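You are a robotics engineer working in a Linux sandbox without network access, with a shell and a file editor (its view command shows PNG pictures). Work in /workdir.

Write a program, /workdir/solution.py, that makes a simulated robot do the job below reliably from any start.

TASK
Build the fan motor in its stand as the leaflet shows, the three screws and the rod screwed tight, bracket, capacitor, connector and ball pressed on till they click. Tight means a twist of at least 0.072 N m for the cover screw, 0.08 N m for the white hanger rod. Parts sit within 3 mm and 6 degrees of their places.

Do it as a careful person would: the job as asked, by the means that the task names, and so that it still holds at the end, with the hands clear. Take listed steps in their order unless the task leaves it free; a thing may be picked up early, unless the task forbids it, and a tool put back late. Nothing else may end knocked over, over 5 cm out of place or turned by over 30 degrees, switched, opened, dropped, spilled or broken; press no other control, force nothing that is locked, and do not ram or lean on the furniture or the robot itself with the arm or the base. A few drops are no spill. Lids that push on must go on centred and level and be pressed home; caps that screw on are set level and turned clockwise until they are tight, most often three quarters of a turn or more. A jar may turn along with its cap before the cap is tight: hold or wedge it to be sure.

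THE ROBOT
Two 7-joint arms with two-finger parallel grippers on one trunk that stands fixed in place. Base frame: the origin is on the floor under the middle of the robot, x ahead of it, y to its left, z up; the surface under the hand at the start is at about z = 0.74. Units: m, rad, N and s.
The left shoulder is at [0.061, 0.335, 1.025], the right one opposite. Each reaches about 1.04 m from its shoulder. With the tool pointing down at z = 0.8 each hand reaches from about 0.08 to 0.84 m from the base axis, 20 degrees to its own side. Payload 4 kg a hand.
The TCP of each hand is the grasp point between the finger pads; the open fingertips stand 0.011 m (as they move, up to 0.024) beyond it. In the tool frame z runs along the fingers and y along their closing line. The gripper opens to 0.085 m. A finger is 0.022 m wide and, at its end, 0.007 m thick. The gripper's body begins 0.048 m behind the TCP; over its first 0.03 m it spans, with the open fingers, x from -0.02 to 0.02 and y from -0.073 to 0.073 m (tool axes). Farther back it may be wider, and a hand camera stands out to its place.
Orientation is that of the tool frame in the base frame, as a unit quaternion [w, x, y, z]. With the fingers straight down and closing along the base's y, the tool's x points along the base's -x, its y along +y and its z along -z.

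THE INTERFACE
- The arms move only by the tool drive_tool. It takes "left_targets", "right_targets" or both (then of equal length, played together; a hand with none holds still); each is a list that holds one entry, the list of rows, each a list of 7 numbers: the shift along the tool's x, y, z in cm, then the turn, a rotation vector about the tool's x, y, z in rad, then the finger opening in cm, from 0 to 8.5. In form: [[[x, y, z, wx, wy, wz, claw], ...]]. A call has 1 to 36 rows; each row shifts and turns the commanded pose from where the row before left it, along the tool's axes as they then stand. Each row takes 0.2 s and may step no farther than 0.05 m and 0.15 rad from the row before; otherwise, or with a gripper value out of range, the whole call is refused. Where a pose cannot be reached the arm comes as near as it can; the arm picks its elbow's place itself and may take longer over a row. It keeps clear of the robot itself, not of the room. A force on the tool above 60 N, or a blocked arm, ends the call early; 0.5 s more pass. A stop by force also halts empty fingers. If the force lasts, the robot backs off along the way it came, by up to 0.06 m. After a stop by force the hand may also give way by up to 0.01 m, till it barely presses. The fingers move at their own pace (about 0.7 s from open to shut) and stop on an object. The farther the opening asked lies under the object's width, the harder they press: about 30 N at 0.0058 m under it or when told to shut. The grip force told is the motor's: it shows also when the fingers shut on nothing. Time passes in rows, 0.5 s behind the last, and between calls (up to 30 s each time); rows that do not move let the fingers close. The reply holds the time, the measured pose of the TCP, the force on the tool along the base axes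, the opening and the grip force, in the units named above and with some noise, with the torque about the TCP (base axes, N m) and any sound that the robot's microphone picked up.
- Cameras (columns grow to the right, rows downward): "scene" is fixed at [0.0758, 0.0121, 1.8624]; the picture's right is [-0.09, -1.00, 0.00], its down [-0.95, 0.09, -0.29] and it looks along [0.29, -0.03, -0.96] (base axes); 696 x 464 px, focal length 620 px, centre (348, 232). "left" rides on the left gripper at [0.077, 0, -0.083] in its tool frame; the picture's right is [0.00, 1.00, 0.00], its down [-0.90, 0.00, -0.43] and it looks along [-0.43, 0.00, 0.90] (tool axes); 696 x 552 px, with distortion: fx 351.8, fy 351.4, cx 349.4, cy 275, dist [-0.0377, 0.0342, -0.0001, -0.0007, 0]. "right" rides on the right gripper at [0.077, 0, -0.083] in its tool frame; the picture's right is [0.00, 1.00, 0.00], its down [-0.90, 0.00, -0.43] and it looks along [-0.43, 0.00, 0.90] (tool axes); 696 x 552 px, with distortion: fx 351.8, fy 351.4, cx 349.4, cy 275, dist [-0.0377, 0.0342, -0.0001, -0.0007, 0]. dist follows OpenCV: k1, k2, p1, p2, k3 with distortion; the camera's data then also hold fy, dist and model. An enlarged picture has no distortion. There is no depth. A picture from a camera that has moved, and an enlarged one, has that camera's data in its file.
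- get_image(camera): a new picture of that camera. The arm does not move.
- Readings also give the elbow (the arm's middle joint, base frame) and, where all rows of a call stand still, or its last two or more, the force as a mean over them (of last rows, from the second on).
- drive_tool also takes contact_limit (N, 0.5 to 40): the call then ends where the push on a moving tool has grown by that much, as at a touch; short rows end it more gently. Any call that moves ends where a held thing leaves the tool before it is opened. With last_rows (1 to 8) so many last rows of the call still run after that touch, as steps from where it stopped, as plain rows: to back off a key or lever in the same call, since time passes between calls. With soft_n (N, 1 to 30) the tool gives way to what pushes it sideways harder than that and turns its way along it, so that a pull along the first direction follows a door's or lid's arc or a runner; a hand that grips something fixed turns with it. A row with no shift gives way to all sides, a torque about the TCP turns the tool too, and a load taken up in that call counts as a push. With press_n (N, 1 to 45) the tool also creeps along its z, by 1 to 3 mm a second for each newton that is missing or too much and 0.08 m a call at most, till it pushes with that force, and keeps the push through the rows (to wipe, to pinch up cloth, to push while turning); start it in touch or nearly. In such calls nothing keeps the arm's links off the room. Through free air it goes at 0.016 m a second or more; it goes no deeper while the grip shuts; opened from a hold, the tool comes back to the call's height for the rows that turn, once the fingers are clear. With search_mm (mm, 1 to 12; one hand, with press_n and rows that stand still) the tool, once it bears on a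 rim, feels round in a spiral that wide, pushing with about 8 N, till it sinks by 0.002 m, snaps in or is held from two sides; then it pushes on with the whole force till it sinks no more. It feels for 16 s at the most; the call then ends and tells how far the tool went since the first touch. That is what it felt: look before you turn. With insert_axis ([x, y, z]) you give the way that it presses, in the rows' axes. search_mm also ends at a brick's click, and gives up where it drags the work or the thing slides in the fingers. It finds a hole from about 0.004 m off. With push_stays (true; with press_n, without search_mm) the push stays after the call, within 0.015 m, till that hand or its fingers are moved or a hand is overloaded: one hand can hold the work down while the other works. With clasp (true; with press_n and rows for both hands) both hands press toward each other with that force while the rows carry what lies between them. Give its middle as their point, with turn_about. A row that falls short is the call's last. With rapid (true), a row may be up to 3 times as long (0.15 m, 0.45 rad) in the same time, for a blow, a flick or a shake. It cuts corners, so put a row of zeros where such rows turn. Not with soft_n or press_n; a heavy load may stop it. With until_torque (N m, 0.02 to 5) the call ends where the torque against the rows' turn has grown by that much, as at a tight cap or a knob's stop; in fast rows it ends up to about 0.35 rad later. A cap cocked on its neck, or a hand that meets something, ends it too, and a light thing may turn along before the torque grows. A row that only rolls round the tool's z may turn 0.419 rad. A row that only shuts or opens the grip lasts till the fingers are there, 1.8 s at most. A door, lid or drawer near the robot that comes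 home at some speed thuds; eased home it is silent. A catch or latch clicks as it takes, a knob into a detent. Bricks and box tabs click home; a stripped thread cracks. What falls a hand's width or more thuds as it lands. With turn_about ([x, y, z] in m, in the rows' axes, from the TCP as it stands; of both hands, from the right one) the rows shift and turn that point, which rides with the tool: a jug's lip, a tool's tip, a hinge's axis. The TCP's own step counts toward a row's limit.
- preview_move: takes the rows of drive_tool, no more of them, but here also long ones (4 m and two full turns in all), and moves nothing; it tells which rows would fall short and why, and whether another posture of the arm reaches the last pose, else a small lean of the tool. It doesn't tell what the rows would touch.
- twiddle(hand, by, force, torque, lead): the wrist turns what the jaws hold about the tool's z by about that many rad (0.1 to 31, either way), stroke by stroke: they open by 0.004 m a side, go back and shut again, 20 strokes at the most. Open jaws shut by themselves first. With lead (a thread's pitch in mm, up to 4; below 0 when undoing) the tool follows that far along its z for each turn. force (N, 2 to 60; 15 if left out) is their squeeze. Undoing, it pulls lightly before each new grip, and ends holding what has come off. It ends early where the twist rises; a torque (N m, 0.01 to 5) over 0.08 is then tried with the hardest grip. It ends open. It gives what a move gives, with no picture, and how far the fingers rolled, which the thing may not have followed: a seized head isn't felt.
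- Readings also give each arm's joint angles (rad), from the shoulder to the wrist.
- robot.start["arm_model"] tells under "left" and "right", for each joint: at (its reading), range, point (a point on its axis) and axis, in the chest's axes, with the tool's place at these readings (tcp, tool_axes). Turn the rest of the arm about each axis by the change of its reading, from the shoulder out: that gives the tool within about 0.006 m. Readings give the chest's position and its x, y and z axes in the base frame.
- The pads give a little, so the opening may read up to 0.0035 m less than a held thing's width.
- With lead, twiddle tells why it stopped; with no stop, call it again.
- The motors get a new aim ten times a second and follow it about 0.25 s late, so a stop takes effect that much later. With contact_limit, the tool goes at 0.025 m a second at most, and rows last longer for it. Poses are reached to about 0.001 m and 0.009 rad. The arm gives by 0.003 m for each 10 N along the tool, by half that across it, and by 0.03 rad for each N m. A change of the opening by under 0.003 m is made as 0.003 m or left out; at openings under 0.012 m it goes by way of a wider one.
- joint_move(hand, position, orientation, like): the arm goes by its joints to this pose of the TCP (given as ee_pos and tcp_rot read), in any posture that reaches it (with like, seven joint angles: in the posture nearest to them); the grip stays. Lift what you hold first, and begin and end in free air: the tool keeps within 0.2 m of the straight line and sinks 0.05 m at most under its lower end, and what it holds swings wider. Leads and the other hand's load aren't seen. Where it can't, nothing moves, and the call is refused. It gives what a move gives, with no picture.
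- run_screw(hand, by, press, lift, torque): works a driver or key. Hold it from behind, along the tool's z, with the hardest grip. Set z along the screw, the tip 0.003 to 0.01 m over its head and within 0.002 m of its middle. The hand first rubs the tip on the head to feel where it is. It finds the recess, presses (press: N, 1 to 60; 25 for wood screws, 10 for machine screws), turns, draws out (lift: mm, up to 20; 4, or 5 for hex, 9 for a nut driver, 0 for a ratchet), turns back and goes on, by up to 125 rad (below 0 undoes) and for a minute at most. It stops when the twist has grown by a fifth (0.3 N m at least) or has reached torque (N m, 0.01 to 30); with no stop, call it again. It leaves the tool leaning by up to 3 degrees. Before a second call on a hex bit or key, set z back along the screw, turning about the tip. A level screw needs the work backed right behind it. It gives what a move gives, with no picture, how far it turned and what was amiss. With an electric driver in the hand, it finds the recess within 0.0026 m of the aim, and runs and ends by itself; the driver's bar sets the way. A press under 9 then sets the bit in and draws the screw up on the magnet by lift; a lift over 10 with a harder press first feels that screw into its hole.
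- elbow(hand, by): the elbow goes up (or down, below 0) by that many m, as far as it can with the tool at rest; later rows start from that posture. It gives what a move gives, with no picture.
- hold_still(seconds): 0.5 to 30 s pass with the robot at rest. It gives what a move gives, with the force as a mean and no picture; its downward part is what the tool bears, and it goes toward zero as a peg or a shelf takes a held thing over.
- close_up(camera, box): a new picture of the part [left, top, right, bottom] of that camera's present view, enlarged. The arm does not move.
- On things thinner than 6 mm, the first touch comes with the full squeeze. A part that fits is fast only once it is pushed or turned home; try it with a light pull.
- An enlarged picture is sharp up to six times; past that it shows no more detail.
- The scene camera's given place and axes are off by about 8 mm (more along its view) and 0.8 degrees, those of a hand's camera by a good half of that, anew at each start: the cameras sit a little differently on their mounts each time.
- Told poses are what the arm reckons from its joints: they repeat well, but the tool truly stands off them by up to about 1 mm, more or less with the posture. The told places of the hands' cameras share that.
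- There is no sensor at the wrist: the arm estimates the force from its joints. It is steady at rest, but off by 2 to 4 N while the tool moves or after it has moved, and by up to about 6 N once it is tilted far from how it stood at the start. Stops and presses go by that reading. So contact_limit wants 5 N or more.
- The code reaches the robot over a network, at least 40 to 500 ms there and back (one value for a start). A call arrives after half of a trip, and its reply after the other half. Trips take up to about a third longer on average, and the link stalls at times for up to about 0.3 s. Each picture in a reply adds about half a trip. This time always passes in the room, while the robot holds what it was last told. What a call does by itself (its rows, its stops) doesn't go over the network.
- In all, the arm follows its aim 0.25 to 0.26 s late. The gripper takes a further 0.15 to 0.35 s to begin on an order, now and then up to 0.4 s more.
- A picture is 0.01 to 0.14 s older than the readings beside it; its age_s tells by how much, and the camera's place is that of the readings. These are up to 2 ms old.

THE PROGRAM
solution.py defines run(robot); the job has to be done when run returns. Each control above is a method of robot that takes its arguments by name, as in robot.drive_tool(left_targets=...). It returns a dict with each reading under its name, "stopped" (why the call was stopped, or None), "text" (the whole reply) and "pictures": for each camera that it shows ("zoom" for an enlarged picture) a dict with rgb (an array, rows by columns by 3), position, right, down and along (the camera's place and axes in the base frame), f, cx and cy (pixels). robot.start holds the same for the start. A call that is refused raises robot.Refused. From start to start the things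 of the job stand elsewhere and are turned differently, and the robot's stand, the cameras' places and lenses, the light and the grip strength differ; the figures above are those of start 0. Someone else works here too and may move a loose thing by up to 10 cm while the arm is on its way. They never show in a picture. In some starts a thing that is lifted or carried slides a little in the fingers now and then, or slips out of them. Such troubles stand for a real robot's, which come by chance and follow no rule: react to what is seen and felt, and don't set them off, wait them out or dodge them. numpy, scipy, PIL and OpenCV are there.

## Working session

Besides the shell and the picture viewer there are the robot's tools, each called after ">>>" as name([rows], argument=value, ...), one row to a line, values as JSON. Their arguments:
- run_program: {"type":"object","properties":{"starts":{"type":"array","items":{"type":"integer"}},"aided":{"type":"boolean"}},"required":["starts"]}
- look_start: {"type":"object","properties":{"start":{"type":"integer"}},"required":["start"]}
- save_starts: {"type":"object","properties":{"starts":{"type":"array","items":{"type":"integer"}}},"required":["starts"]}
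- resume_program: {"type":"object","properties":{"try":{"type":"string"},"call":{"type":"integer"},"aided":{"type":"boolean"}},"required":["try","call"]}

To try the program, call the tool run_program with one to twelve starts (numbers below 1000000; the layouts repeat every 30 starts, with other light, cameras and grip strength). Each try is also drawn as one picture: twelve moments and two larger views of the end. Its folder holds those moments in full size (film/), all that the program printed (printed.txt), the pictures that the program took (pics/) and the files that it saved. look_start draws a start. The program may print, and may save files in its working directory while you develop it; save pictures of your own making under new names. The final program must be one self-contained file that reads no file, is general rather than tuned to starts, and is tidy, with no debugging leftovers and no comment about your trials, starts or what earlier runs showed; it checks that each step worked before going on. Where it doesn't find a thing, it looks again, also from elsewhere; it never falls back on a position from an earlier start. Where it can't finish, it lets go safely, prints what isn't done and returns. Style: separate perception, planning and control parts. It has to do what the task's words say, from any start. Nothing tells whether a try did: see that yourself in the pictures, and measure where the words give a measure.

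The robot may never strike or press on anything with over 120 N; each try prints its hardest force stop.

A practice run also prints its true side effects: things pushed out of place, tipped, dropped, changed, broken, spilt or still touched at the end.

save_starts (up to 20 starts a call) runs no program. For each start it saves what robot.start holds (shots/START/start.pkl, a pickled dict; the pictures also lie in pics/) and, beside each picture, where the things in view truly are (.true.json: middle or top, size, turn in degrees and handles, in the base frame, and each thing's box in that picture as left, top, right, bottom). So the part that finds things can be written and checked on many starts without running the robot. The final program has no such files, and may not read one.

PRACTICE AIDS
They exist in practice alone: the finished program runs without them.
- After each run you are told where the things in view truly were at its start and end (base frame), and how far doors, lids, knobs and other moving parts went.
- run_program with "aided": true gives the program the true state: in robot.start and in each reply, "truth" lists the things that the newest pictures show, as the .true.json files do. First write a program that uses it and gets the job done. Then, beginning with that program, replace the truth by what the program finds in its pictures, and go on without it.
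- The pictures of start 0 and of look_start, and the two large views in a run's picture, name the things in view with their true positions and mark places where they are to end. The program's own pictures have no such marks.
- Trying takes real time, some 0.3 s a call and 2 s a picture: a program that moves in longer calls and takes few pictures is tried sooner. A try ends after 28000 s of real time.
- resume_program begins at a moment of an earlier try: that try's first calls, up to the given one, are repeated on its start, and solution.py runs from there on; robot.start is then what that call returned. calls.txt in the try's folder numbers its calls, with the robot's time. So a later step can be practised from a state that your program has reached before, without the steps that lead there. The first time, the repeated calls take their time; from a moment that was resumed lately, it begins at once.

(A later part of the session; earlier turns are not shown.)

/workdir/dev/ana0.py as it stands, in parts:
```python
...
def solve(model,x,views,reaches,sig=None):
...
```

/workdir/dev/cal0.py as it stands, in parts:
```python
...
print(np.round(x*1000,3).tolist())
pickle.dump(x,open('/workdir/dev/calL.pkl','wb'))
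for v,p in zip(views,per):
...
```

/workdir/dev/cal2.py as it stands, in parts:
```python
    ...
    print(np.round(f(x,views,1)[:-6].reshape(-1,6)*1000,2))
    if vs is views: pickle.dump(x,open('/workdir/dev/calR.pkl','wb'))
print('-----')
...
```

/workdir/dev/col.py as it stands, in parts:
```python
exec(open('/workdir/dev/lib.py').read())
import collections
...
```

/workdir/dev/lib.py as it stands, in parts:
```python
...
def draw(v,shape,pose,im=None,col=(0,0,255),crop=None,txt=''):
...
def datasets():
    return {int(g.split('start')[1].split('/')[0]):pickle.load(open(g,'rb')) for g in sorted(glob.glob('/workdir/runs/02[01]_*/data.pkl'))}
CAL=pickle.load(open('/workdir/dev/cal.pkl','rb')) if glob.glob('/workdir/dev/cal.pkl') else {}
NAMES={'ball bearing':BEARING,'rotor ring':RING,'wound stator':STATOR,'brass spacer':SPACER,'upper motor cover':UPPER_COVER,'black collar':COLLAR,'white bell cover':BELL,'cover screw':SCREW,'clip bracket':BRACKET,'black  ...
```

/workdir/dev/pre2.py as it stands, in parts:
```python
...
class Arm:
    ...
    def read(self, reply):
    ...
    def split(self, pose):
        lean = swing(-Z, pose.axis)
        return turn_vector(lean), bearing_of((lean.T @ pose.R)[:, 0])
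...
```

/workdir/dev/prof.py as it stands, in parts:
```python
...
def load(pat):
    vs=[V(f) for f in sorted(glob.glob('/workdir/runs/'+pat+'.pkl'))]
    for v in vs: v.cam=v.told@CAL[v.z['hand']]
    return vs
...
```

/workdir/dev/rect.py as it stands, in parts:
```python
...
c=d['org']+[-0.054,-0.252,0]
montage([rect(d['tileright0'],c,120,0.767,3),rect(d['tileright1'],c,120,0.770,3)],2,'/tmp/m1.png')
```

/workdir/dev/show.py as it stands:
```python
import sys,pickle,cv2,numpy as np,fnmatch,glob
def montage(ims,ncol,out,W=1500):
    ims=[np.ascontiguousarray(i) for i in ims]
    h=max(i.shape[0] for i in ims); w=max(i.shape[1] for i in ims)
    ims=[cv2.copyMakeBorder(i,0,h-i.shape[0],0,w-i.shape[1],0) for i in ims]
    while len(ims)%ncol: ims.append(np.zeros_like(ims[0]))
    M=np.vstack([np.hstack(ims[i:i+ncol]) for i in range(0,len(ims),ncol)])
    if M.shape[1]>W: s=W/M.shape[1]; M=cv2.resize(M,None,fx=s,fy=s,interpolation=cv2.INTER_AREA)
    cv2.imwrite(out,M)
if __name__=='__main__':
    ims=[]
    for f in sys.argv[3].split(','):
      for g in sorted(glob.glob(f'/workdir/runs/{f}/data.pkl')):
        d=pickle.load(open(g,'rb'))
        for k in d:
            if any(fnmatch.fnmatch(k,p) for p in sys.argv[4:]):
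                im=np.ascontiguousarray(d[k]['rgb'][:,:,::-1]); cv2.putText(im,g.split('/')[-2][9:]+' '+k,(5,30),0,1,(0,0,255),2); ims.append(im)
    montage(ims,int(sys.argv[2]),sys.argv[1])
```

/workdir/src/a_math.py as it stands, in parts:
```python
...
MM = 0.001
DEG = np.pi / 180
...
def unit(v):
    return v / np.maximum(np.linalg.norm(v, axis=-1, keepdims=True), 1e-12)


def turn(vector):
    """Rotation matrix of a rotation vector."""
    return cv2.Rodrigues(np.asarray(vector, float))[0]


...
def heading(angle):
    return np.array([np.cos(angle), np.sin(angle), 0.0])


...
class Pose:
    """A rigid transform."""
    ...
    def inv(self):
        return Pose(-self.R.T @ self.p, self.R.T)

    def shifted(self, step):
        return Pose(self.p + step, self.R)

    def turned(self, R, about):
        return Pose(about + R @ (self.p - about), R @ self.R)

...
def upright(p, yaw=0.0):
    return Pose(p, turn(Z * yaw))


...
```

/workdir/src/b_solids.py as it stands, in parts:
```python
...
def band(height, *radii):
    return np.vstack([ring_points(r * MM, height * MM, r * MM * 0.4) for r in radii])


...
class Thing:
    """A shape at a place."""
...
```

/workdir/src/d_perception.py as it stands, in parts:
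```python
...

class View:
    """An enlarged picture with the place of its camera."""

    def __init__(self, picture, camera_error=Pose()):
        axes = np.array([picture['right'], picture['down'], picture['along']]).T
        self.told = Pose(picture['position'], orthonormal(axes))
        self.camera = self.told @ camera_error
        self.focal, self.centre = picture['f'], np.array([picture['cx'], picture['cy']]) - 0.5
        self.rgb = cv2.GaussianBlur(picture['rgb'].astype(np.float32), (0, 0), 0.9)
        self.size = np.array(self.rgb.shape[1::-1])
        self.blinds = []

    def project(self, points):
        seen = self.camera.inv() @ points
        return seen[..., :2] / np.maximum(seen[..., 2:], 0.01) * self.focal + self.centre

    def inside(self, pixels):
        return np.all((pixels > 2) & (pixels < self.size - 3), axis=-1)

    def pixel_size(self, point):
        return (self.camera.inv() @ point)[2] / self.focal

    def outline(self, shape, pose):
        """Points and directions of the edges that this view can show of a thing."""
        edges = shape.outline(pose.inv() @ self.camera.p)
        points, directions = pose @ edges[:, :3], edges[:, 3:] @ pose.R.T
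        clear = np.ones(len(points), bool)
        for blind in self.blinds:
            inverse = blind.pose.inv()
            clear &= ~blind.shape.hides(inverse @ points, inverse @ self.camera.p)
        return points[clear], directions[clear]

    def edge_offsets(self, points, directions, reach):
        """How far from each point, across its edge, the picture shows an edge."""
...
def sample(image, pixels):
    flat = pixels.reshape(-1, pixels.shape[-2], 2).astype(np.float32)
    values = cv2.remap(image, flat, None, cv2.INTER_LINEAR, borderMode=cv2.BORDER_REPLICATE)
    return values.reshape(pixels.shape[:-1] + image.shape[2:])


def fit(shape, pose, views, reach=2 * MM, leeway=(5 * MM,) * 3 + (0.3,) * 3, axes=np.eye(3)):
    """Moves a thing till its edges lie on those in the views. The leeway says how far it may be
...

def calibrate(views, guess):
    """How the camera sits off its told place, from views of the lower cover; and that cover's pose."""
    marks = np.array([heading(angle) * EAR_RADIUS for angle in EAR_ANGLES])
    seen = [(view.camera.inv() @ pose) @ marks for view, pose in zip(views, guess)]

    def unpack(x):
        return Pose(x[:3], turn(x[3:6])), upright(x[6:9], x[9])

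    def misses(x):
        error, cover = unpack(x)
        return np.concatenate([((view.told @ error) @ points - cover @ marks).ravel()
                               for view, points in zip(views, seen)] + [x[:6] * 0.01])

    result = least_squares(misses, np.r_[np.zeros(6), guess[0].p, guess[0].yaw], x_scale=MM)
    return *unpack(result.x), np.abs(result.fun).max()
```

```bash
cd /workdir; python3 - <<'EOF'
s=open('src/d_perception.py').read()
s=s.replace('''class View:
    """An enlarged picture with the place of its camera."""

    def __init__(self, picture, camera_error=Pose()):''','''# Spans of log(red / green), log(blue / green) and log brightness against the picture's median.
COLOURS = {
    'pale': ((-0.13, 0.08), (-0.14, 0.2), (-0.15, 9)),
    'black': ((-0.13, 0.09), (-0.1, 0.22), (-9, -0.25)),
    'steel': ((-0.13, 0.09), (-0.13, 0.2), (-9, 9)),
    'blue': ((-9, -0.1), (0.3, 9), (-9, 9)),
    'brass': ((0.0, 0.38), (-9, -0.48), (-9, 9)),
    'lime': ((-0.13, 0.1), (-0.6, 0.15), (-0.5, 9)),
    'copper': ((0.33, 9), (-9, 0), (-9, 9)),
    'brown': ((0.15, 0.4), (-0.35, 0), (-9, -0.2)),
    'wood': ((0.05, 0.35), (-0.45, -0.05), (-0.5, 0.5)),
    'green': ((-0.4, -0.13), (-0.2, 0.1), (-0.7, 0.7)),
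}
COLOUR_BLUR = np.array([0.03, 0.05, 0.1])


class View:
    """An enlarged picture with the place of its camera."""

    def __init__(self, picture, camera_error=Pose(), white=np.ones(3)):''')
s=s.replace('''        self.blinds = []
''','''        self.white, self.blinds, self.maps = white, [], {}
''')
s=s.replace('''    def outline(self, shape, pose):''','''    def ground(self, pixels, height):
        rays = np.c_[(pixels - self.centre) / self.focal, np.ones(len(pixels))] @ self.camera.R.T
        return self.camera.p + rays * (height - self.camera.p[2]) / np.minimum(rays[:, 2:], -0.3)

    def colour(self, name):
        """How much each pixel is of that colour, from 0 to 1."""
        if name not in self.maps:
            red, green, blue = cv2.split(np.log((self.rgb + 8) / np.float32(self.white)))
            share = 1
            for value, (low, high), blur in zip((red - green, blue - green, green - np.median(green)),
                                                COLOURS[name], COLOUR_BLUR):
                share = share * np.clip(0.5 + np.minimum(value - low, high - value) / np.float32(2 * blur), 0, 1)
            self.maps[name] = share
        return self.maps[name]

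    def grain(self, blur):
        """The direction of the edges near each pixel, as the cosine and sine of twice its angle."""
        blur = round(max(blur, 0.8), 1)
        if blur not in self.maps:
            light = np.log(self.rgb + 30)
            dx, dy = cv2.Sobel(light, -1, 1, 0, scale=1 / 8), cv2.Sobel(light, -1, 0, 1, scale=1 / 8)
            xx, yy, xy = (cv2.GaussianBlur(product.sum(2), (0, 0), blur) for product in (dx * dx, dy * dy, dx * dy))
            self.maps[blur] = np.dstack([xx - yy, 2 * xy]) / (xx + yy + 0.025 ** 2)[..., None]
        return self.maps[blur]

    def project_shifted(self, points, shifts):
        seen = np.float32(self.camera.inv() @ points) + np.float32(shifts @ self.camera.R)[:, None]
        return seen[..., :2] * (np.float32(self.focal) / np.maximum(seen[..., 2:], 0.01)) + np.float32(self.centre)

    def paint_score(self, shape, pose, shifts=np.zeros((1, 3))):
        """How well the colours agree with a thing at each of the shifts, from 0 to 1."""
        scores = []
        for name, shows, points in shape.paints:
            pixels = self.project_shifted(pose @ points, shifts)
            share = sample(self.colour(name), pixels)
            scores.append(((share if shows else 1 - share) * self.inside(pixels)).mean(1))
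        return np.prod(scores, axis=0) ** (2 / max(len(scores), 2))

    def edge_score(self, shape, pose, shifts=np.zeros((1, 3)), slack=0.0):
        """The share of a thing's edges that the picture bears out, at each of the shifts."""
        points, directions = self.outline(shape, pose)
        if len(points) < 8:
            return np.zeros(len(shifts))
        du, dv = unit(self.project(points + directions * 0.1 * MM) - self.project(points)).T
        pixels = self.project_shifted(points, shifts)
        grain = sample(self.grain(slack / self.pixel_size(pose.p)), pixels)
        agreement = grain[..., 0] * (dv * dv - du * du) - grain[..., 1] * 2 * du * dv
        return (np.maximum(agreement, 0) ** 2 * self.inside(pixels)).mean(1)

    def outline(self, shape, pose):''')
s=s.replace('''def calibrate(''','''def quality(shape, pose, views):
    return np.mean([view.edge_score(shape, pose)[0] * (0.4 + 0.6 * view.paint_score(shape, pose)[0]) for view in views])


def grid(low, high, step):
    x, y = np.meshgrid(*(np.arange(low[k], high[k] + step / 2, step) for k in (0, 1)), indexing='ij')
    return np.c_[x.ravel(), y.ravel(), np.zeros(x.size)]


def sightings(view, shape, floor, most, near=None):
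    """The likeliest places of a shape that rests at the floor's height: first by colour, then by edges."""
    corners = view.ground(view.size * np.array([[0, 0], [0, 1], [1, 0], [1, 1]]), floor)
    coarse, fine = np.clip(shape.size / 5, 2 * MM, 6 * MM), max(0.7 * MM, shape.size / 50)
    low, high = (corners.min(0), corners.max(0)) if near is None else (near[0] - near[1], near[0] + near[1])
    places = grid(low, high, coarse) + Z * floor
    places = places[view.inside(view.project(places))]
    nudges = grid(-coarse * np.ones(2), coarse * np.ones(2), fine)
    found = []
    for lie in shape.lies if len(places) else ():
        period = 2 * np.pi / shape.turns if shape.turns else 2 * np.pi * (0.1 < lie.tilt < 3)
        count = int(period * shape.size / (2 * coarse)) + 1
        yaws = np.arange(count) * period / count
        scores = np.array([view.paint_score(shape, upright((0, 0, 0), yaw) @ lie, places) for yaw in yaws])
        for _ in range(most):
            best = scores.max(0).argmax()
            place, fitness = places[best], scores[:, best].copy()
            if fitness.max() < 0.25:
                break
            scores[:, np.linalg.norm(places - place, axis=1) < max(0.8 * shape.size, 3 * coarse)] = 0
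            steps = int(coarse / fine) + 1 if period else 1
            trials = []
            for yaw in yaws[fitness >= 0.7 * fitness.max()]:
                for offset in ((np.arange(steps) + 0.5) / steps - 0.5) * period / count:
                    pose = upright(place, yaw + offset) @ lie
                    score = view.edge_score(shape, pose, nudges, fine / 2) + 0.3 * view.paint_score(shape, pose, nudges)
                    trials.append((score.max(), pose.shifted(nudges[score.argmax()])))
            found.append(max(trials, key=lambda trial: trial[0])[1])
    return found


def settle(shape, pose, views, reach):
    """Fits a thing that rests level, or leaning if that explains the views better."""
    def judged(start):
        fitted = fit(shape, start, views, reach)
        return Thing(shape, fitted, quality(shape, fitted, views))

    best = judged(pose)
    if 0.1 < best.quality < 0.7:
        pivot = pose @ shape.paints[0][2].mean(0)
        leaning = [judged(pose.turned(turn(heading(k * np.pi / 3) * 25 * DEG), pivot)) for k in range(6)]
        best = max([best] + leaning, key=lambda thing: thing.quality - 0.05 * (thing is not best))
    return best


def calibrate(''')
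open('src/d_perception.py','w').write(s)
EOF
cat >> dev/lib.py <<'EOF'
def cams(s,d):
    out={}
    for h in ('left','right'):
        e=Pose(*CAL[s,h]); v=View(d['cal'+h+'0'],e)
        w=np.median(sample(v.rgb,v.project(d['org']+[.0178,.007,.781]+band(0,65.5))[None])[0],0); out[h]=(e,w/w[1])
    return out
def bbox_mid(t):
    P=t.pose@t.shape.skin; return t.middle
EOF
cat > dev/close.py <<'EOF'
exec(open('/workdir/dev/lib.py').read())
import collections
want=sys.argv[1].split(','); ims=[]; Q=collections.defaultdict(list)
for s,d in datasets().items():
    if s in(23,26,28): continue
    C=cams(s,d)
    for i,o in enumerate(d['things']):
        n=o['name'].split()[-1]; sh=NAMES.get(o['name'])
        if sh is None or sh.name.split()[-1] not in want: continue
        ks=[k for k in (f'{n}{i}a',f'{n}{i}b') if k in d]
        if not ks: continue
        vs=[View(d[k],*C[d[k]['hand']]) for k in ks]; c=np.array(o['centre']); t0=time.time()
        if sh is UPPER_COVER: c=c-[.01,0,0]
        hyp=[settle(sh,p,vs[:1],2*MM) for p in sightings(vs[0],sh,0.748,2,(c,15*MM))]
        if not hyp: print(s,ks,'none'); continue
        hyp=[settle(sh,h.pose,vs,3*MM) for h in hyp]
        b=max(hyp,key=lambda t:t.quality); e=(b.middle-c)*1e3
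        bad=np.abs(e).max()>2.2 or abs(b.pose.tilt/DEG-o['tilt'])>2.5 or b.quality<0.5
        Q[sh.name].append((b.quality,*e,b.pose.tilt/DEG-o['tilt'],time.time()-t0))
        if bad:
            print(s,ks[0],'q %.2f'%b.quality,[round(float(v.edge_score(sh,b.pose)[0]),2) for v in vs],[round(float(v.paint_score(sh,b.pose)[0]),2) for v in vs],'err',e,'tilt %.1f/%d'%(b.pose.tilt/DEG,o['tilt']))
            ims+=[draw(v,sh,b.pose,crop=1.5,txt=f'{s} {k}') for v,k in zip(vs,ks)]
for k,v in Q.items(): v=np.array(v); print(k,len(v),'median',np.median(v,0),'min q %.2f'%v[:,0].min(),'sd',v.std(0))
if ims: montage(ims[:24],6,'/tmp/m1.png')
EOF
python3 dev/close.py bearing,ring,stator,spacer,cover,collar,bell,rod,ball,connector,bracket
```

```text
1 spacer3a q 0.83 [0.88, 0.78] [1.0, 1.0] err [-1.06 -0.49 -2.39] tilt 2.9/0
1 collar6a q 0.85 [0.86] [0.98] err [-0.25 -0.79 -2.53] tilt 2.7/0
1 bracket11a q 0.83 [0.89] [0.87] err [-0.12 -0.12 -3.27] tilt 3.3/0
11 ['spacer3a', 'spacer3b'] none
11 collar6a q 0.87 [0.87] [1.0] err [ 0.56 -0.27 -1.14] tilt 3.2/0
11 bracket11a q 0.85 [0.88] [0.95] err [ 0.88  0.42 -3.72] tilt 0.6/0
2 stator2a q 0.37 [0.46, 0.43] [0.67, 0.76] err [-3.97 -4.8   2.76] tilt 23.5/29
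2 collar6a q 0.83 [0.83] [1.0] err [-0.76 -0.49 -2.43] tilt 2.7/0
2 bracket11a q 0.83 [0.91] [0.87] err [-0.36 -0.27 -3.19] tilt 2.8/0
2 connector13a q 0.92 [0.92] [1.0] err [-0.6   0.4   0.16] tilt 3.0/0
24 spacer3a q 0.63 [0.9, 0.71] [0.35, 1.0] err [-1.65  0.52 -3.46] tilt 3.6/0
24 collar6a q 0.89 [0.89] [1.0] err [-1.36  0.57 -4.24] tilt 3.5/0
24 bracket11a q 0.79 [0.88] [0.83] err [-0.81  0.5  -3.33] tilt 2.2/0
24 connector13a q 0.92 [0.92] [1.0] err [-1.38  0.55  0.99] tilt 2.6/0
10 spacer3a q 0.62 [0.72, 0.68] [0.64, 1.0] err [ 0.47 -0.13 -1.66] tilt 3.8/0
10 rod14a q 0.42 [0.76, 0.17] [0.91, 0.67] err [-0.12  0.62 -6.19] tilt 0.8/0
14 ring1a q 0.80 [0.76, 0.93] [0.8, 1.0] err [-1.06 -0.03 -2.36] tilt 0.6/0
14 spacer3a q 0.62 [0.74, 0.71] [0.52, 1.0] err [-1.47  0.06 -2.22] tilt 3.3/0
14 bearing4a q 0.77 [0.82, 0.72] [0.98, 1.0] err [-0.62 -0.36 -0.36] tilt 20.6/17
17 ['spacer3a', 'spacer3b'] none
17 cover7a q 0.56 [0.92, 0.28] [0.89, 0.86] err [ 2.63 -2.86 -2.73] tilt 5.5/0
17 bracket11a q 0.47 [0.64, 0.34] [0.96, 0.87] err [-0.28 -0.98 -4.36] tilt 4.2/0
17 connector13a q 0.61 [0.92, 0.29] [1.0, 1.0] err [0.06 0.21 0.24] tilt 3.7/0
17 rod14a q 0.50 [0.67, 0.44] [0.95, 0.67] err [-0.51  0.45 -3.1 ] tilt 1.1/0
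19 stator2a q 0.35 [0.39, 0.46] [0.73, 0.71] err [-2.82 -4.96  5.12] tilt 22.3/29
22 ['spacer3a', 'spacer3b'] none
22 rod14a q 0.46 [0.68, 0.3] [0.99, 0.72] err [  0.13   0.96 -24.88] tilt 1.6/0
3 ring1a q 0.86 [0.84, 0.94] [0.87, 1.0] err [ 0.59 -0.62 -2.25] tilt 0.3/0
3 spacer3a q 0.68 [0.78, 0.74] [0.66, 1.0] err [-0.06 -0.47 -2.46] tilt 3.5/0
3 connector13a q 0.70 [0.92, 0.55] [0.87, 1.0] err [ 1.62 -0.72  1.17] tilt 2.7/0
3 rod14a q 0.43 [0.57, 0.33] [0.98, 0.82] err [  3.08  -0.28 -16.31] tilt 0.6/0
6 collar5b q 0.83 [0.83] [1.0] err [-0.96  0.38 -2.39] tilt 0.3/0
6 spacer16b q 0.85 [0.85] [1.0] err [-1.14 -0.07 -2.74] tilt 0.9/0
7 stator2a q 0.53 [0.62, 0.65] [0.68, 0.76] err [-3.03 -1.68 -0.59] tilt 23.6/29
7 spacer3b q 0.78 [0.78] [1.0] err [-0.39 -0.69 -2.62] tilt 2.9/0
7 rod13a q 0.45 [0.62, 0.35] [0.97, 0.78] err [  1.45   1.3  -17.94] tilt 1.0/0
8 ring1a q 0.65 [0.74, 0.68] [0.71, 1.0] err [-0.72 -0.29 -1.95] tilt 4.2/0
8 spacer3b q 0.77 [0.77] [1.0] err [-0.96 -0.09 -2.84] tilt 0.8/0
8 collar6b q 0.87 [0.87] [1.0] err [-0.65 -0.48 -2.7 ] tilt 0.3/0
8 connector12a q 0.85 [0.92, 0.79] [1.0, 1.0] err [ 0.54 -0.9   0.06] tilt 3.9/0
stator 13 median [ 0.66 -0.5   0.04 -1.32  0.14  0.21] min q 0.35 sd [0.13 1.45 1.86 2.   2.54 0.07]
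spacer 10 median [ 0.68 -0.67 -0.11 -2.42  2.92  0.17] min q 0.62 sd [0.08 0.83 0.32 0.87 1.24 0.07]
bearing 13 median [ 0.94  0.5  -0.21 -0.06  0.38  0.1 ] min q 0.77 sd [0.05 0.64 0.5  0.47 0.92 0.01]
collar 13 median [ 0.83 -0.44 -0.15 -1.22  1.84  0.16] min q 0.56 sd [0.08 0.79 0.52 1.39 1.09 0.06]
bracket 13 median [ 0.78 -0.12  0.03 -0.93  1.15  0.66] min q 0.47 sd [0.1  0.56 0.48 1.47 1.13 0.15]
connector 13 median [0.86 0.06 0.28 0.85 1.54 0.35] min q 0.61 sd [0.09 0.83 0.45 0.53 1.15 0.09]
ball 13 median [ 0.85 -0.07  0.18  0.64  0.2   0.11] min q 0.61 sd [0.08 0.76 0.4  0.6  0.15 0.03]
rotor ring 9 median [ 0.8   0.45 -0.29 -1.65  0.64  0.15] min q 0.65 sd [0.06 0.58 0.37 0.36 1.16 0.04]
upper cover 9 median [ 0.76  1.35 -0.36  0.18  0.12  0.48] min q 0.72 sd [0.02 0.52 0.42 0.32 0.19 0.06]
bell 9 median [ 0.79 -0.71 -0.13  0.84  1.92  0.1 ] min q 0.56 sd [0.08 1.15 0.92 1.28 1.21 0.03]
rod 9 median [ 0.5   0.27  0.45 -3.1   0.55  0.26] min q 0.42 sd [0.13 1.09 0.53 9.21 0.52 0.07]
```

```bash
cd /workdir; cat > dev/geo.py <<'EOF'
exec(open('/workdir/dev/lib.py').read())
L=pickle.load(open('/workdir/dev/calL.pkl','rb')); Rr=pickle.load(open('/workdir/dev/calR.pkl','rb'))
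T={'bearing':(BEARING,7,[.338,.163,.748],0),'ring':(RING,7,[.403,.383,.748],0),'spacer':(SPACER,7,[.338,.298,.748],0),'stator':(STATOR,7,[.634,.405,.74],0),'upper':(UPPER_COVER,7,[.507,.218,.748],0),
'collar':(COLLAR,8,[.339,-.338,.748],0),'bell':(BELL,8,[.563,-.178,.748],0),'bracket':(BRACKET,8,[.463,-.168,.748],0),'cap':(CAPACITOR,8,[.463,-.248,.748],90),'conn':(CONNECTOR,8,[.514,-.264,.748],65),'rod':(ROD,8,[.578,-.283,.748],0),'ball':(BALL,8,[.596,-.419,.748],0),'screwup':(SCREW,8,[.338,-.183,.748],0)}
ims=[]
for n in sys.argv[1].split(','):
    sh,run,p,yaw=T[n]; x=L if run==7 else Rr; e=Pose(x[:3],turn(x[3:6]))
    vs=[View(pickle.load(open(f,'rb')),e) for f in sorted(glob.glob(f'/workdir/runs/00{run}_start0/{n}_*.pkl'))]
    best=None
    for dy in ((0,180) if sh is BRACKET else (0,90) if sh.turns==2 else (0,)):
        pose=fit(sh,upright(p,(yaw+dy)*DEG),vs,2*MM,(5*MM,)*3+(1e-4,1e-4,0.3)); q=np.mean([v.edge_score(sh,pose)[0] for v in vs])
        if best is None or q>best[0]: best=(q,pose)
    pose=best[1]
    print(n,pose.p*1e3,round(pose.yaw/DEG,1),[round(float(v.edge_score(sh,pose)[0]),2) for v in vs])
    G={}
    for v in vs:
        P,D=v.outline(sh,pose); off,ac,w=v.edge_offsets(P,D,0.6*MM); l=pose.inv()@P; a=ac@pose.R; dl=D@pose.R
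        for i in range(len(P)):
            if abs(dl[i,2])>0.3: key=('limb',round(np.hypot(*l[i,:2])*1e3)); out=unit(l[i]*[1,1,0])
            elif sh.turns in(1,2) and (abs(dl[i,0])>.9999 or abs(dl[i,1])>.9999):
                k=1 if abs(dl[i,0])>.5 else 0; key=('xy'[k],round(l[i,k]*1e3,1) if sh.turns==1 and k==1 else round(abs(l[i,k])*1e3,1),round(l[i,2]*1e3,1)); out=np.eye(3)[k]*np.sign(l[i,k])
            elif abs(dl[i]@unit(l[i]*[1,1,0]))<1e-4: key=('r',round(np.hypot(*l[i,:2])*1e3,2),round(l[i,2]*1e3,2)); out=unit(l[i]*[1,1,0])
            else: key=('other',round(l[i,2]*1e3,1)); out=np.cross(dl[i],Z)
            G.setdefault(key,[]).append((a[i]@out,a[i,2],off[i]*1e3,w[i]))
    for k,g in sorted(G.items(),key=str):
        g=np.array(g); A=g[:,:2]; b=g[:,2]; x=np.zeros(2)
        for it in range(8):
            w=g[:,3]/(1+((b-A@x)/0.1)**2); x=np.linalg.solve(A.T@(A*w[:,None])+0.05*np.eye(2),A.T@(w*b))
        print('   ',k,len(g),'w %.2f'%g[:,3].mean(),'dr,dz',x,'mad %.2f'%np.median(abs(b-A@x)[g[:,3]>0.3]) if (g[:,3]>0.3).any() else '')
    ims+=[draw(v,sh,pose,crop=1.2,txt=n) for v in (vs[0],vs[-2])]
montage(ims,4,'/tmp/m1.png',1600)
EOF
python3 dev/geo.py bearing,ring,spacer,stator,upper,collar,bell,bracket,cap,conn,rod,ball,screwup
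```

```text
bearing [338.   164.1  747.97] 0.0 [0.0, 0.0, 0.0, 0.0, 0.26, 0.0]
    ('r', np.float64(10.4), np.float64(11.0)) 300 w 0.02 dr,dz [-0.02  0.09] mad 0.01
    ('r', np.float64(15.0), np.float64(11.0)) 360 w 0.05 dr,dz [-0.1  -0.09] mad 0.01
ring [403.06 381.88 745.5 ] -0.0 [0.92, 0.91, 0.91, 0.8, 0.69, 0.7]
    ('r', np.float64(51.3), np.float64(14.0)) 672 w 0.89 dr,dz [-0.05  0.06] mad 0.26
    ('r', np.float64(61.7), np.float64(14.0)) 738 w 0.72 dr,dz [-0.25  0.29] mad 0.22
spacer [337.83 296.97 746.77] -0.0 [0.4, 0.52, 0.54, 0.38, 0.7, 0.55]
    ('limb', 11) 70 w 0.74 dr,dz [-0.28 -0.  ] mad 0.14
    ('r', np.float64(10.85), np.float64(9.85)) 306 w 0.91 dr,dz [-0.25  0.05] mad 0.16
    ('r', np.float64(10.9), np.float64(0.2)) 123 w 0.84 dr,dz [-0.11 -0.1 ] mad 0.09
    ('r', np.float64(7.65), np.float64(9.85)) 258 w 0.99 dr,dz [ 0.12 -0.11] mad 0.18
stator [633.72 403.72 739.16] 0.0 [0.69, 0.72, 0.72, 0.74, 0.64, 0.54, 0.59]
    ('limb', 7) 240 w 0.90 dr,dz [-0.08 -0.  ] mad 0.17
    ('r', np.float64(18.0), np.float64(30.0)) 399 w 0.94 dr,dz [-0.07  0.48] mad 0.16
    ('r', np.float64(50.0), np.float64(26.4)) 725 w 0.58 dr,dz [-0.32  0.23] mad 0.14
    ('r', np.float64(6.0), np.float64(104.0)) 263 w 0.93 dr,dz [-0.02  0.02] mad 0.15
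upper [507.61 216.62 747.16] -0.1 [0.87, 0.88, 0.87, 0.89, 0.7, 0.88, 0.71]
    ('other', np.float64(10.3)) 882 w 0.80 dr,dz [-0.04  0.19] mad 0.19
    ('r', np.float64(11.3), np.float64(36.6)) 364 w 1.00 dr,dz [ 0.02 -0.04] mad 0.19
    ('r', np.float64(40.1), np.float64(20.6)) 651 w 0.90 dr,dz [-0.31 -0.06] mad 0.16
    ('r', np.float64(45.9), np.float64(19.6)) 712 w 0.95 dr,dz [-0.11  0.14] mad 0.17
    ('r', np.float64(67.7), np.float64(10.2)) 879 w 0.80 dr,dz [-0.25 -0.03] mad 0.17
    ('r', np.float64(75.3), np.float64(10.3)) 21 w 0.81 dr,dz [-0.23  0.43] mad 0.07
collar [ 339.25 -339.01  748.73] 0.0 [0.51, 0.51, 0.37, 0.52, 0.78, 0.35]
    ('limb', 11) 100 w 1.00 dr,dz [-0.24  0.  ] mad 0.07
    ('r', np.float64(10.85), np.float64(17.85)) 306 w 0.99 dr,dz [-0.11  0.07] mad 0.11
    ('r', np.float64(10.9), np.float64(0.2)) 123 w 1.00 dr,dz [-0.18  0.21] mad 0.07
    ('r', np.float64(7.65), np.float64(17.85)) 258 w 0.95 dr,dz [-0.1  -0.25] mad 0.11
bell [ 563.34 -179.43  748.28] 0.0 [0.72, 0.67, 0.69, 0.79, 0.73, 0.67]
    ('limb', 49) 2 w 1.00 dr,dz [0.09 0.02] mad 0.08
    ('limb', 50) 26 w 1.00 dr,dz [-0.03 -0.01] mad 0.08
    ('limb', 51) 20 w 1.00 dr,dz [-0.16 -0.03] mad 0.07
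    ('limb', 52) 22 w 1.00 dr,dz [-0.25 -0.04] mad 0.06
    ('limb', 53) 30 w 0.83 dr,dz [-0.46 -0.08] mad 0.07
    ('limb', 54) 20 w 0.41 dr,dz [-0.44 -0.07] mad 0.10
    ('limb', 55) 10 w 0.24 dr,dz [-0.52 -0.09] mad 0.02
    ('r', np.float64(11.1), np.float64(70.0)) 312 w 1.00 dr,dz [0.17 0.22] mad 0.11
    ('r', np.float64(16.0), np.float64(70.0)) 372 w 0.68 dr,dz [-0.13 -0.18] mad 0.15
    ('r', np.float64(55.0), np.float64(0.0)) 182 w 0.80 dr,dz [0.05 0.49] mad 0.10
bracket [ 463.38 -169.2   748.27] -0.1 [0.9, 0.75, 0.68, 0.72, 0.48, 0.83]
    ('r', np.float64(10.9), np.float64(14.0)) 300 w 0.93 dr,dz [-0.07  0.03] mad 0.15
    ('r', np.float64(7.7), np.float64(14.0)) 252 w 0.98 dr,dz [ 0.35 -0.09] mad 0.14
    ('x', np.float64(10.9), np.float64(14.0)) 6 w 0.92 dr,dz [-0.23  0.19] mad 0.06
    ('x', np.float64(14.6), np.float64(9.0)) 120 w 1.00 dr,dz [ 0.03 -0.12] mad 0.09
    ('x', np.float64(17.6), np.float64(9.0)) 120 w 0.93 dr,dz [-0.05  0.16] mad 0.07
    ('x', np.float64(20.0), np.float64(3.0)) 209 w 0.91 dr,dz [-0.32  0.18] mad 0.12
    ('x', np.float64(7.7), np.float64(14.0)) 6 w 1.00 dr,dz [-0.23  0.13] mad 0.37
    ('y', np.float64(-17.5), np.float64(9.0)) 78 w 0.81 dr,dz [-0.08  0.05] mad 0.10
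    ('y', np.float64(-35.0), np.float64(9.0)) 78 w 0.90 dr,dz [-0.21  0.39] mad 0.15
    ('y', np.float64(-38.0), np.float64(3.0)) 50 w 0.86 dr,dz [-0.16  0.98] mad 0.13
    ('y', np.float64(17.0), np.float64(9.0)) 84 w 0.96 dr,dz [0.02 0.37] mad 0.07
    ('y', np.float64(35.0), np.float64(9.0)) 84 w 0.60 dr,dz [-0.23 -0.54] mad 0.04
    ('y', np.float64(38.0), np.float64(3.0)) 60 w 0.76 dr,dz [-0.2   0.56] mad 0.05
cap [ 463.18 -249.34  748.25] 178.4 [0.57, 0.6, 0.37, 0.54, 0.89, 0.59, 0.47]
    ('limb', 19) 213 w 0.93 dr,dz [-0.07 -0.  ] mad 0.10
    ('x', np.float64(16.8), np.float64(0.1)) 22 w 0.95 dr,dz [-0.04 -0.25] mad 0.06
    ('x', np.float64(16.8), np.float64(25.8)) 14 w 1.00 dr,dz [-0.06 -0.32] mad 0.16
    ('x', np.float64(16.8), np.float64(25.9)) 42 w 0.99 dr,dz [ 0.  -0.1] mad 0.15
    ('x', np.float64(16.9), np.float64(0.1)) 32 w 0.85 dr,dz [-0.  -0.1] mad 0.11
    ('x', np.float64(16.9), np.float64(25.8)) 28 w 0.98 dr,dz [ 0.  -0.4] mad 0.16
    ('x', np.float64(16.9), np.float64(25.9)) 42 w 1.00 dr,dz [ 0.16 -0.4 ] mad 0.12
    ('y', np.float64(7.8), np.float64(0.1)) 57 w 0.87 dr,dz [-0.05  0.19] mad 0.17
    ('y', np.float64(7.8), np.float64(25.8)) 98 w 0.99 dr,dz [0.04 0.03] mad 0.20
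    ('y', np.float64(7.8), np.float64(25.9)) 35 w 0.94 dr,dz [0.08 0.12] mad 0.12
    ('y', np.float64(7.9), np.float64(0.1)) 27 w 0.80 dr,dz [ 0.04 -0.06] mad 0.17
    ('y', np.float64(7.9), np.float64(25.8)) 42 w 0.89 dr,dz [-0.08  0.08] mad 0.24
    ('y', np.float64(7.9), np.float64(25.9)) 21 w 1.00 dr,dz [-0.07  0.2 ] mad 0.13
conn [ 514.23 -265.29  748.99] 65.3 [0.86, 0.8, 0.53, 0.86, 0.87]
    ('limb', 16) 93 w 0.98 dr,dz [ 0.05 -0.  ] mad 0.16
    ('other', np.float64(18.0)) 660 w 1.00 dr,dz [-0.03  0.05] mad 0.06
    ('x', np.float64(11.2), np.float64(18.0)) 10 w 1.00 dr,dz [-0.03  0.16] mad 0.02
    ('x', np.float64(13.8), np.float64(0.1)) 16 w 1.00 dr,dz [ 0.03 -0.03] mad 0.03
    ('x', np.float64(13.8), np.float64(17.8)) 45 w 1.00 dr,dz [-0.05 -0.56] mad 0.07
    ('x', np.float64(13.9), np.float64(0.1)) 8 w 1.00 dr,dz [-0.03 -0.24] mad 0.03
    ('x', np.float64(13.9), np.float64(17.8)) 45 w 1.00 dr,dz [-0.01 -0.66] mad 0.07
    ('x', np.float64(2.2), np.float64(18.0)) 10 w 1.00 dr,dz [-0.01  0.13] mad 0.02
    ('x', np.float64(6.8), np.float64(18.0)) 10 w 1.00 dr,dz [-0.01  0.16] mad 0.03
    ('y', np.float64(7.8), np.float64(0.1)) 18 w 0.89 dr,dz [-0.11 -0.88] mad 0.26
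    ('y', np.float64(7.8), np.float64(17.8)) 25 w 0.94 dr,dz [ 0.01 -0.59] mad 0.09
    ('y', np.float64(7.8), np.float64(17.9)) 5 w 1.00 dr,dz [ 0.02 -0.31] mad 0.02
    ('y', np.float64(7.9), np.float64(0.1)) 34 w 0.92 dr,dz [0.14 0.13] mad 0.02
    ('y', np.float64(7.9), np.float64(17.8)) 80 w 0.87 dr,dz [ 0.07 -0.89] mad 0.08
    ('y', np.float64(7.9), np.float64(17.9)) 20 w 0.88 dr,dz [ 0.08 -0.25] mad 0.09
rod [ 578.23 -284.46  748.31] -0.0 [0.71, 0.71, 0.7, 0.72, 0.59, 0.86]
    ('limb', 11) 200 w 0.87 dr,dz [0.1 0. ] mad 0.10
    ('limb', 14) 96 w 0.85 dr,dz [-0.04 -0.  ] mad 0.19
    ('r', np.float64(10.9), np.float64(100.0)) 221 w 0.84 dr,dz [-0.04 -0.25] mad 0.15
    ('r', np.float64(14.0), np.float64(-0.0)) 144 w 0.68 dr,dz [-0.07  0.38] mad 0.10
    ('r', np.float64(14.0), np.float64(30.0)) 197 w 0.88 dr,dz [-0.09 -0.31] mad 0.14
    ('r', np.float64(7.9), np.float64(118.0)) 264 w 0.95 dr,dz [-0.1  -0.05] mad 0.16
ball [ 595.95 -420.29  748.58] -0.0 [0.78, 0.9, 0.57, 0.65, 0.36, 0.72]
    ('r', np.float64(23.4), np.float64(22.0)) 450 w 0.92 dr,dz [ 0.02 -0.04] mad 0.11
    ('r', np.float64(9.2), np.float64(22.0)) 282 w 0.93 dr,dz [ 0.01 -0.01] mad 0.11
screwup [ 338.63 -183.97  748.84] -0.0 [0.79, 0.22, 0.49, 0.41, 0.39, 0.46]
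    ('limb', 2) 56 w 0.85 dr,dz [ 0.08 -0.  ] mad 0.11
    ('limb', 4) 18 w 0.96 dr,dz [0.16 0.  ] mad 0.06
    ('r', np.float64(2.0), np.float64(0.0)) 8 w 0.01 dr,dz [-0.04  0.04] 
    ('r', np.float64(3.7), np.float64(20.0)) 180 w 0.96 dr,dz [-0.09 -0.1 ] mad 0.14
    ('r', np.float64(4.35), np.float64(15.0)) 76 w 0.93 dr,dz [0.03 0.34] mad 0.13
```

```bash
cd /workdir; cat > dev/rad.py <<'EOF'
exec(open('/workdir/dev/lib.py').read())
L=pickle.load(open('/workdir/dev/calL.pkl','rb')); Rr=pickle.load(open('/workdir/dev/calR.pkl','rb'))
ims=[]
for n,sh,run,p,h in [('spacer',SPACER,7,[.338,.297,.748],10),('collar',COLLAR,8,[.339,-.339,.748],18),('bearing',BEARING,7,[.338,.232,.748],11),('ring',RING,7,[.403,.382,.748],14),('bracket',BRACKET,8,[.4634,-.169,.748],14),('screwup',SCREW,8,[.3386,-.184,.748],20),('rod',ROD,8,[.578,-.2845,.748],118)]:
    x=L if run==7 else Rr; e=Pose(x[:3],turn(x[3:6]))
    z=pickle.load(open(f'/workdir/runs/00{run}_start0/{n}_top.pkl','rb')); v=View(z,e)
    pose=fit(sh,upright(p),[v],1.5*MM,(5*MM,5*MM,1e-6,1e-4,1e-4,0.3))
    rs=np.arange(1,64 if n=='ring' else 19,0.025); a=np.arange(360)*DEG
    P=pose@np.stack([rs[:,None]*np.cos(a),rs[:,None]*np.sin(a),np.full((len(rs),360),h)],-1).__mul__(MM)
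    im=sample(z['rgb'].astype(np.float32),v.project(P)); g=np.linalg.norm(ndimage.gaussian_filter1d(im,2.5 if n!='ring' else 5,axis=0,order=1),axis=2).mean(1)
    pk=[(round(float(rs[i]),2),round(float(g[i]),1)) for i in range(1,len(rs)-1) if g[i]>g[i-1] and g[i]>=g[i+1] and g[i]>0.15*g.max()]
    print(n,'cam',(v.camera.p-pose.p)*1e3,pk)
    v=View(pickle.load(open(f'/workdir/runs/00{run}_start0/{n}_45.pkl','rb')),e); ims.append(draw(v,sh,fit(sh,pose,[v],1*MM,(5*MM,5*MM,1e-6,1e-4,1e-4,0.3)),crop=1.1))
v=View(pickle.load(open(f'/workdir/runs/008_start0/screwly_top.pkl','rb')),e); p=sightings(v,SCREW,.748,1)[0]; t=settle(SCREW,p,[v],1*MM); print(t.quality,t.pose.tilt/DEG); ims.append(draw(v,SCREW,t.pose,crop=1.1))
montage(ims,4,'/tmp/m1.png',1600)
EOF
python3 dev/rad.py
```

```text
spacer cam [  1.69  -1.93 151.41] [(6.35, 1.9), (6.92, 1.8), (7.55, 6.5), (7.9, 4.0), (8.5, 2.8), (9.85, 5.2), (10.12, 5.2), (10.8, 3.3), (11.1, 1.5)]
collar cam [  1.46  -1.38 160.01] [(8.2, 2.0), (10.52, 1.7), (10.8, 10.9)]
bearing cam [  1.09  -2.42 151.83] [(7.42, 7.5), (8.02, 19.7), (10.3, 25.6), (14.77, 25.7), (16.55, 22.4), (17.15, 6.2)]
ring cam [  3.97  -2.93 196.5 ] [(45.6, 0.4), (46.15, 0.6), (46.45, 0.5), (46.72, 0.5), (46.87, 0.5), (47.4, 0.4), (48.9, 1.2), (50.75, 2.0), (51.32, 1.9), (52.3, 0.9), (59.95, 1.3), (60.07, 1.3), (60.22, 1.3), (60.5, 1.3), (60.82, 1.3), (60.97, 1.3), (61.1, 1.3), (61.87, 1.6)]
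bracket cam [  1.35  -0.05 199.4 ] [(7.27, 2.5), (7.9, 5.9), (8.17, 4.4), (8.42, 5.7), (10.45, 4.7), (10.75, 6.2), (10.97, 7.2), (11.27, 5.7), (11.57, 1.1), (15.2, 1.6), (15.42, 1.3), (15.77, 1.9), (16.7, 1.4), (16.95, 1.4), (17.22, 1.9), (17.55, 2.2), (17.75, 1.7), (18.07, 1.5), (18.2, 1.4), (18.52, 2.1), (18.6, 2.1)]
screwup cam [  1.85  -1.22 153.9 ] [(1.1, 3.4), (2.87, 20.3), (3.65, 21.7)]
rod cam [  1.7   -0.45 270.5 ] [(7.8, 10.2), (8.9, 11.2), (9.82, 5.7)]
0.18711581217931722 87.05069382915823
```

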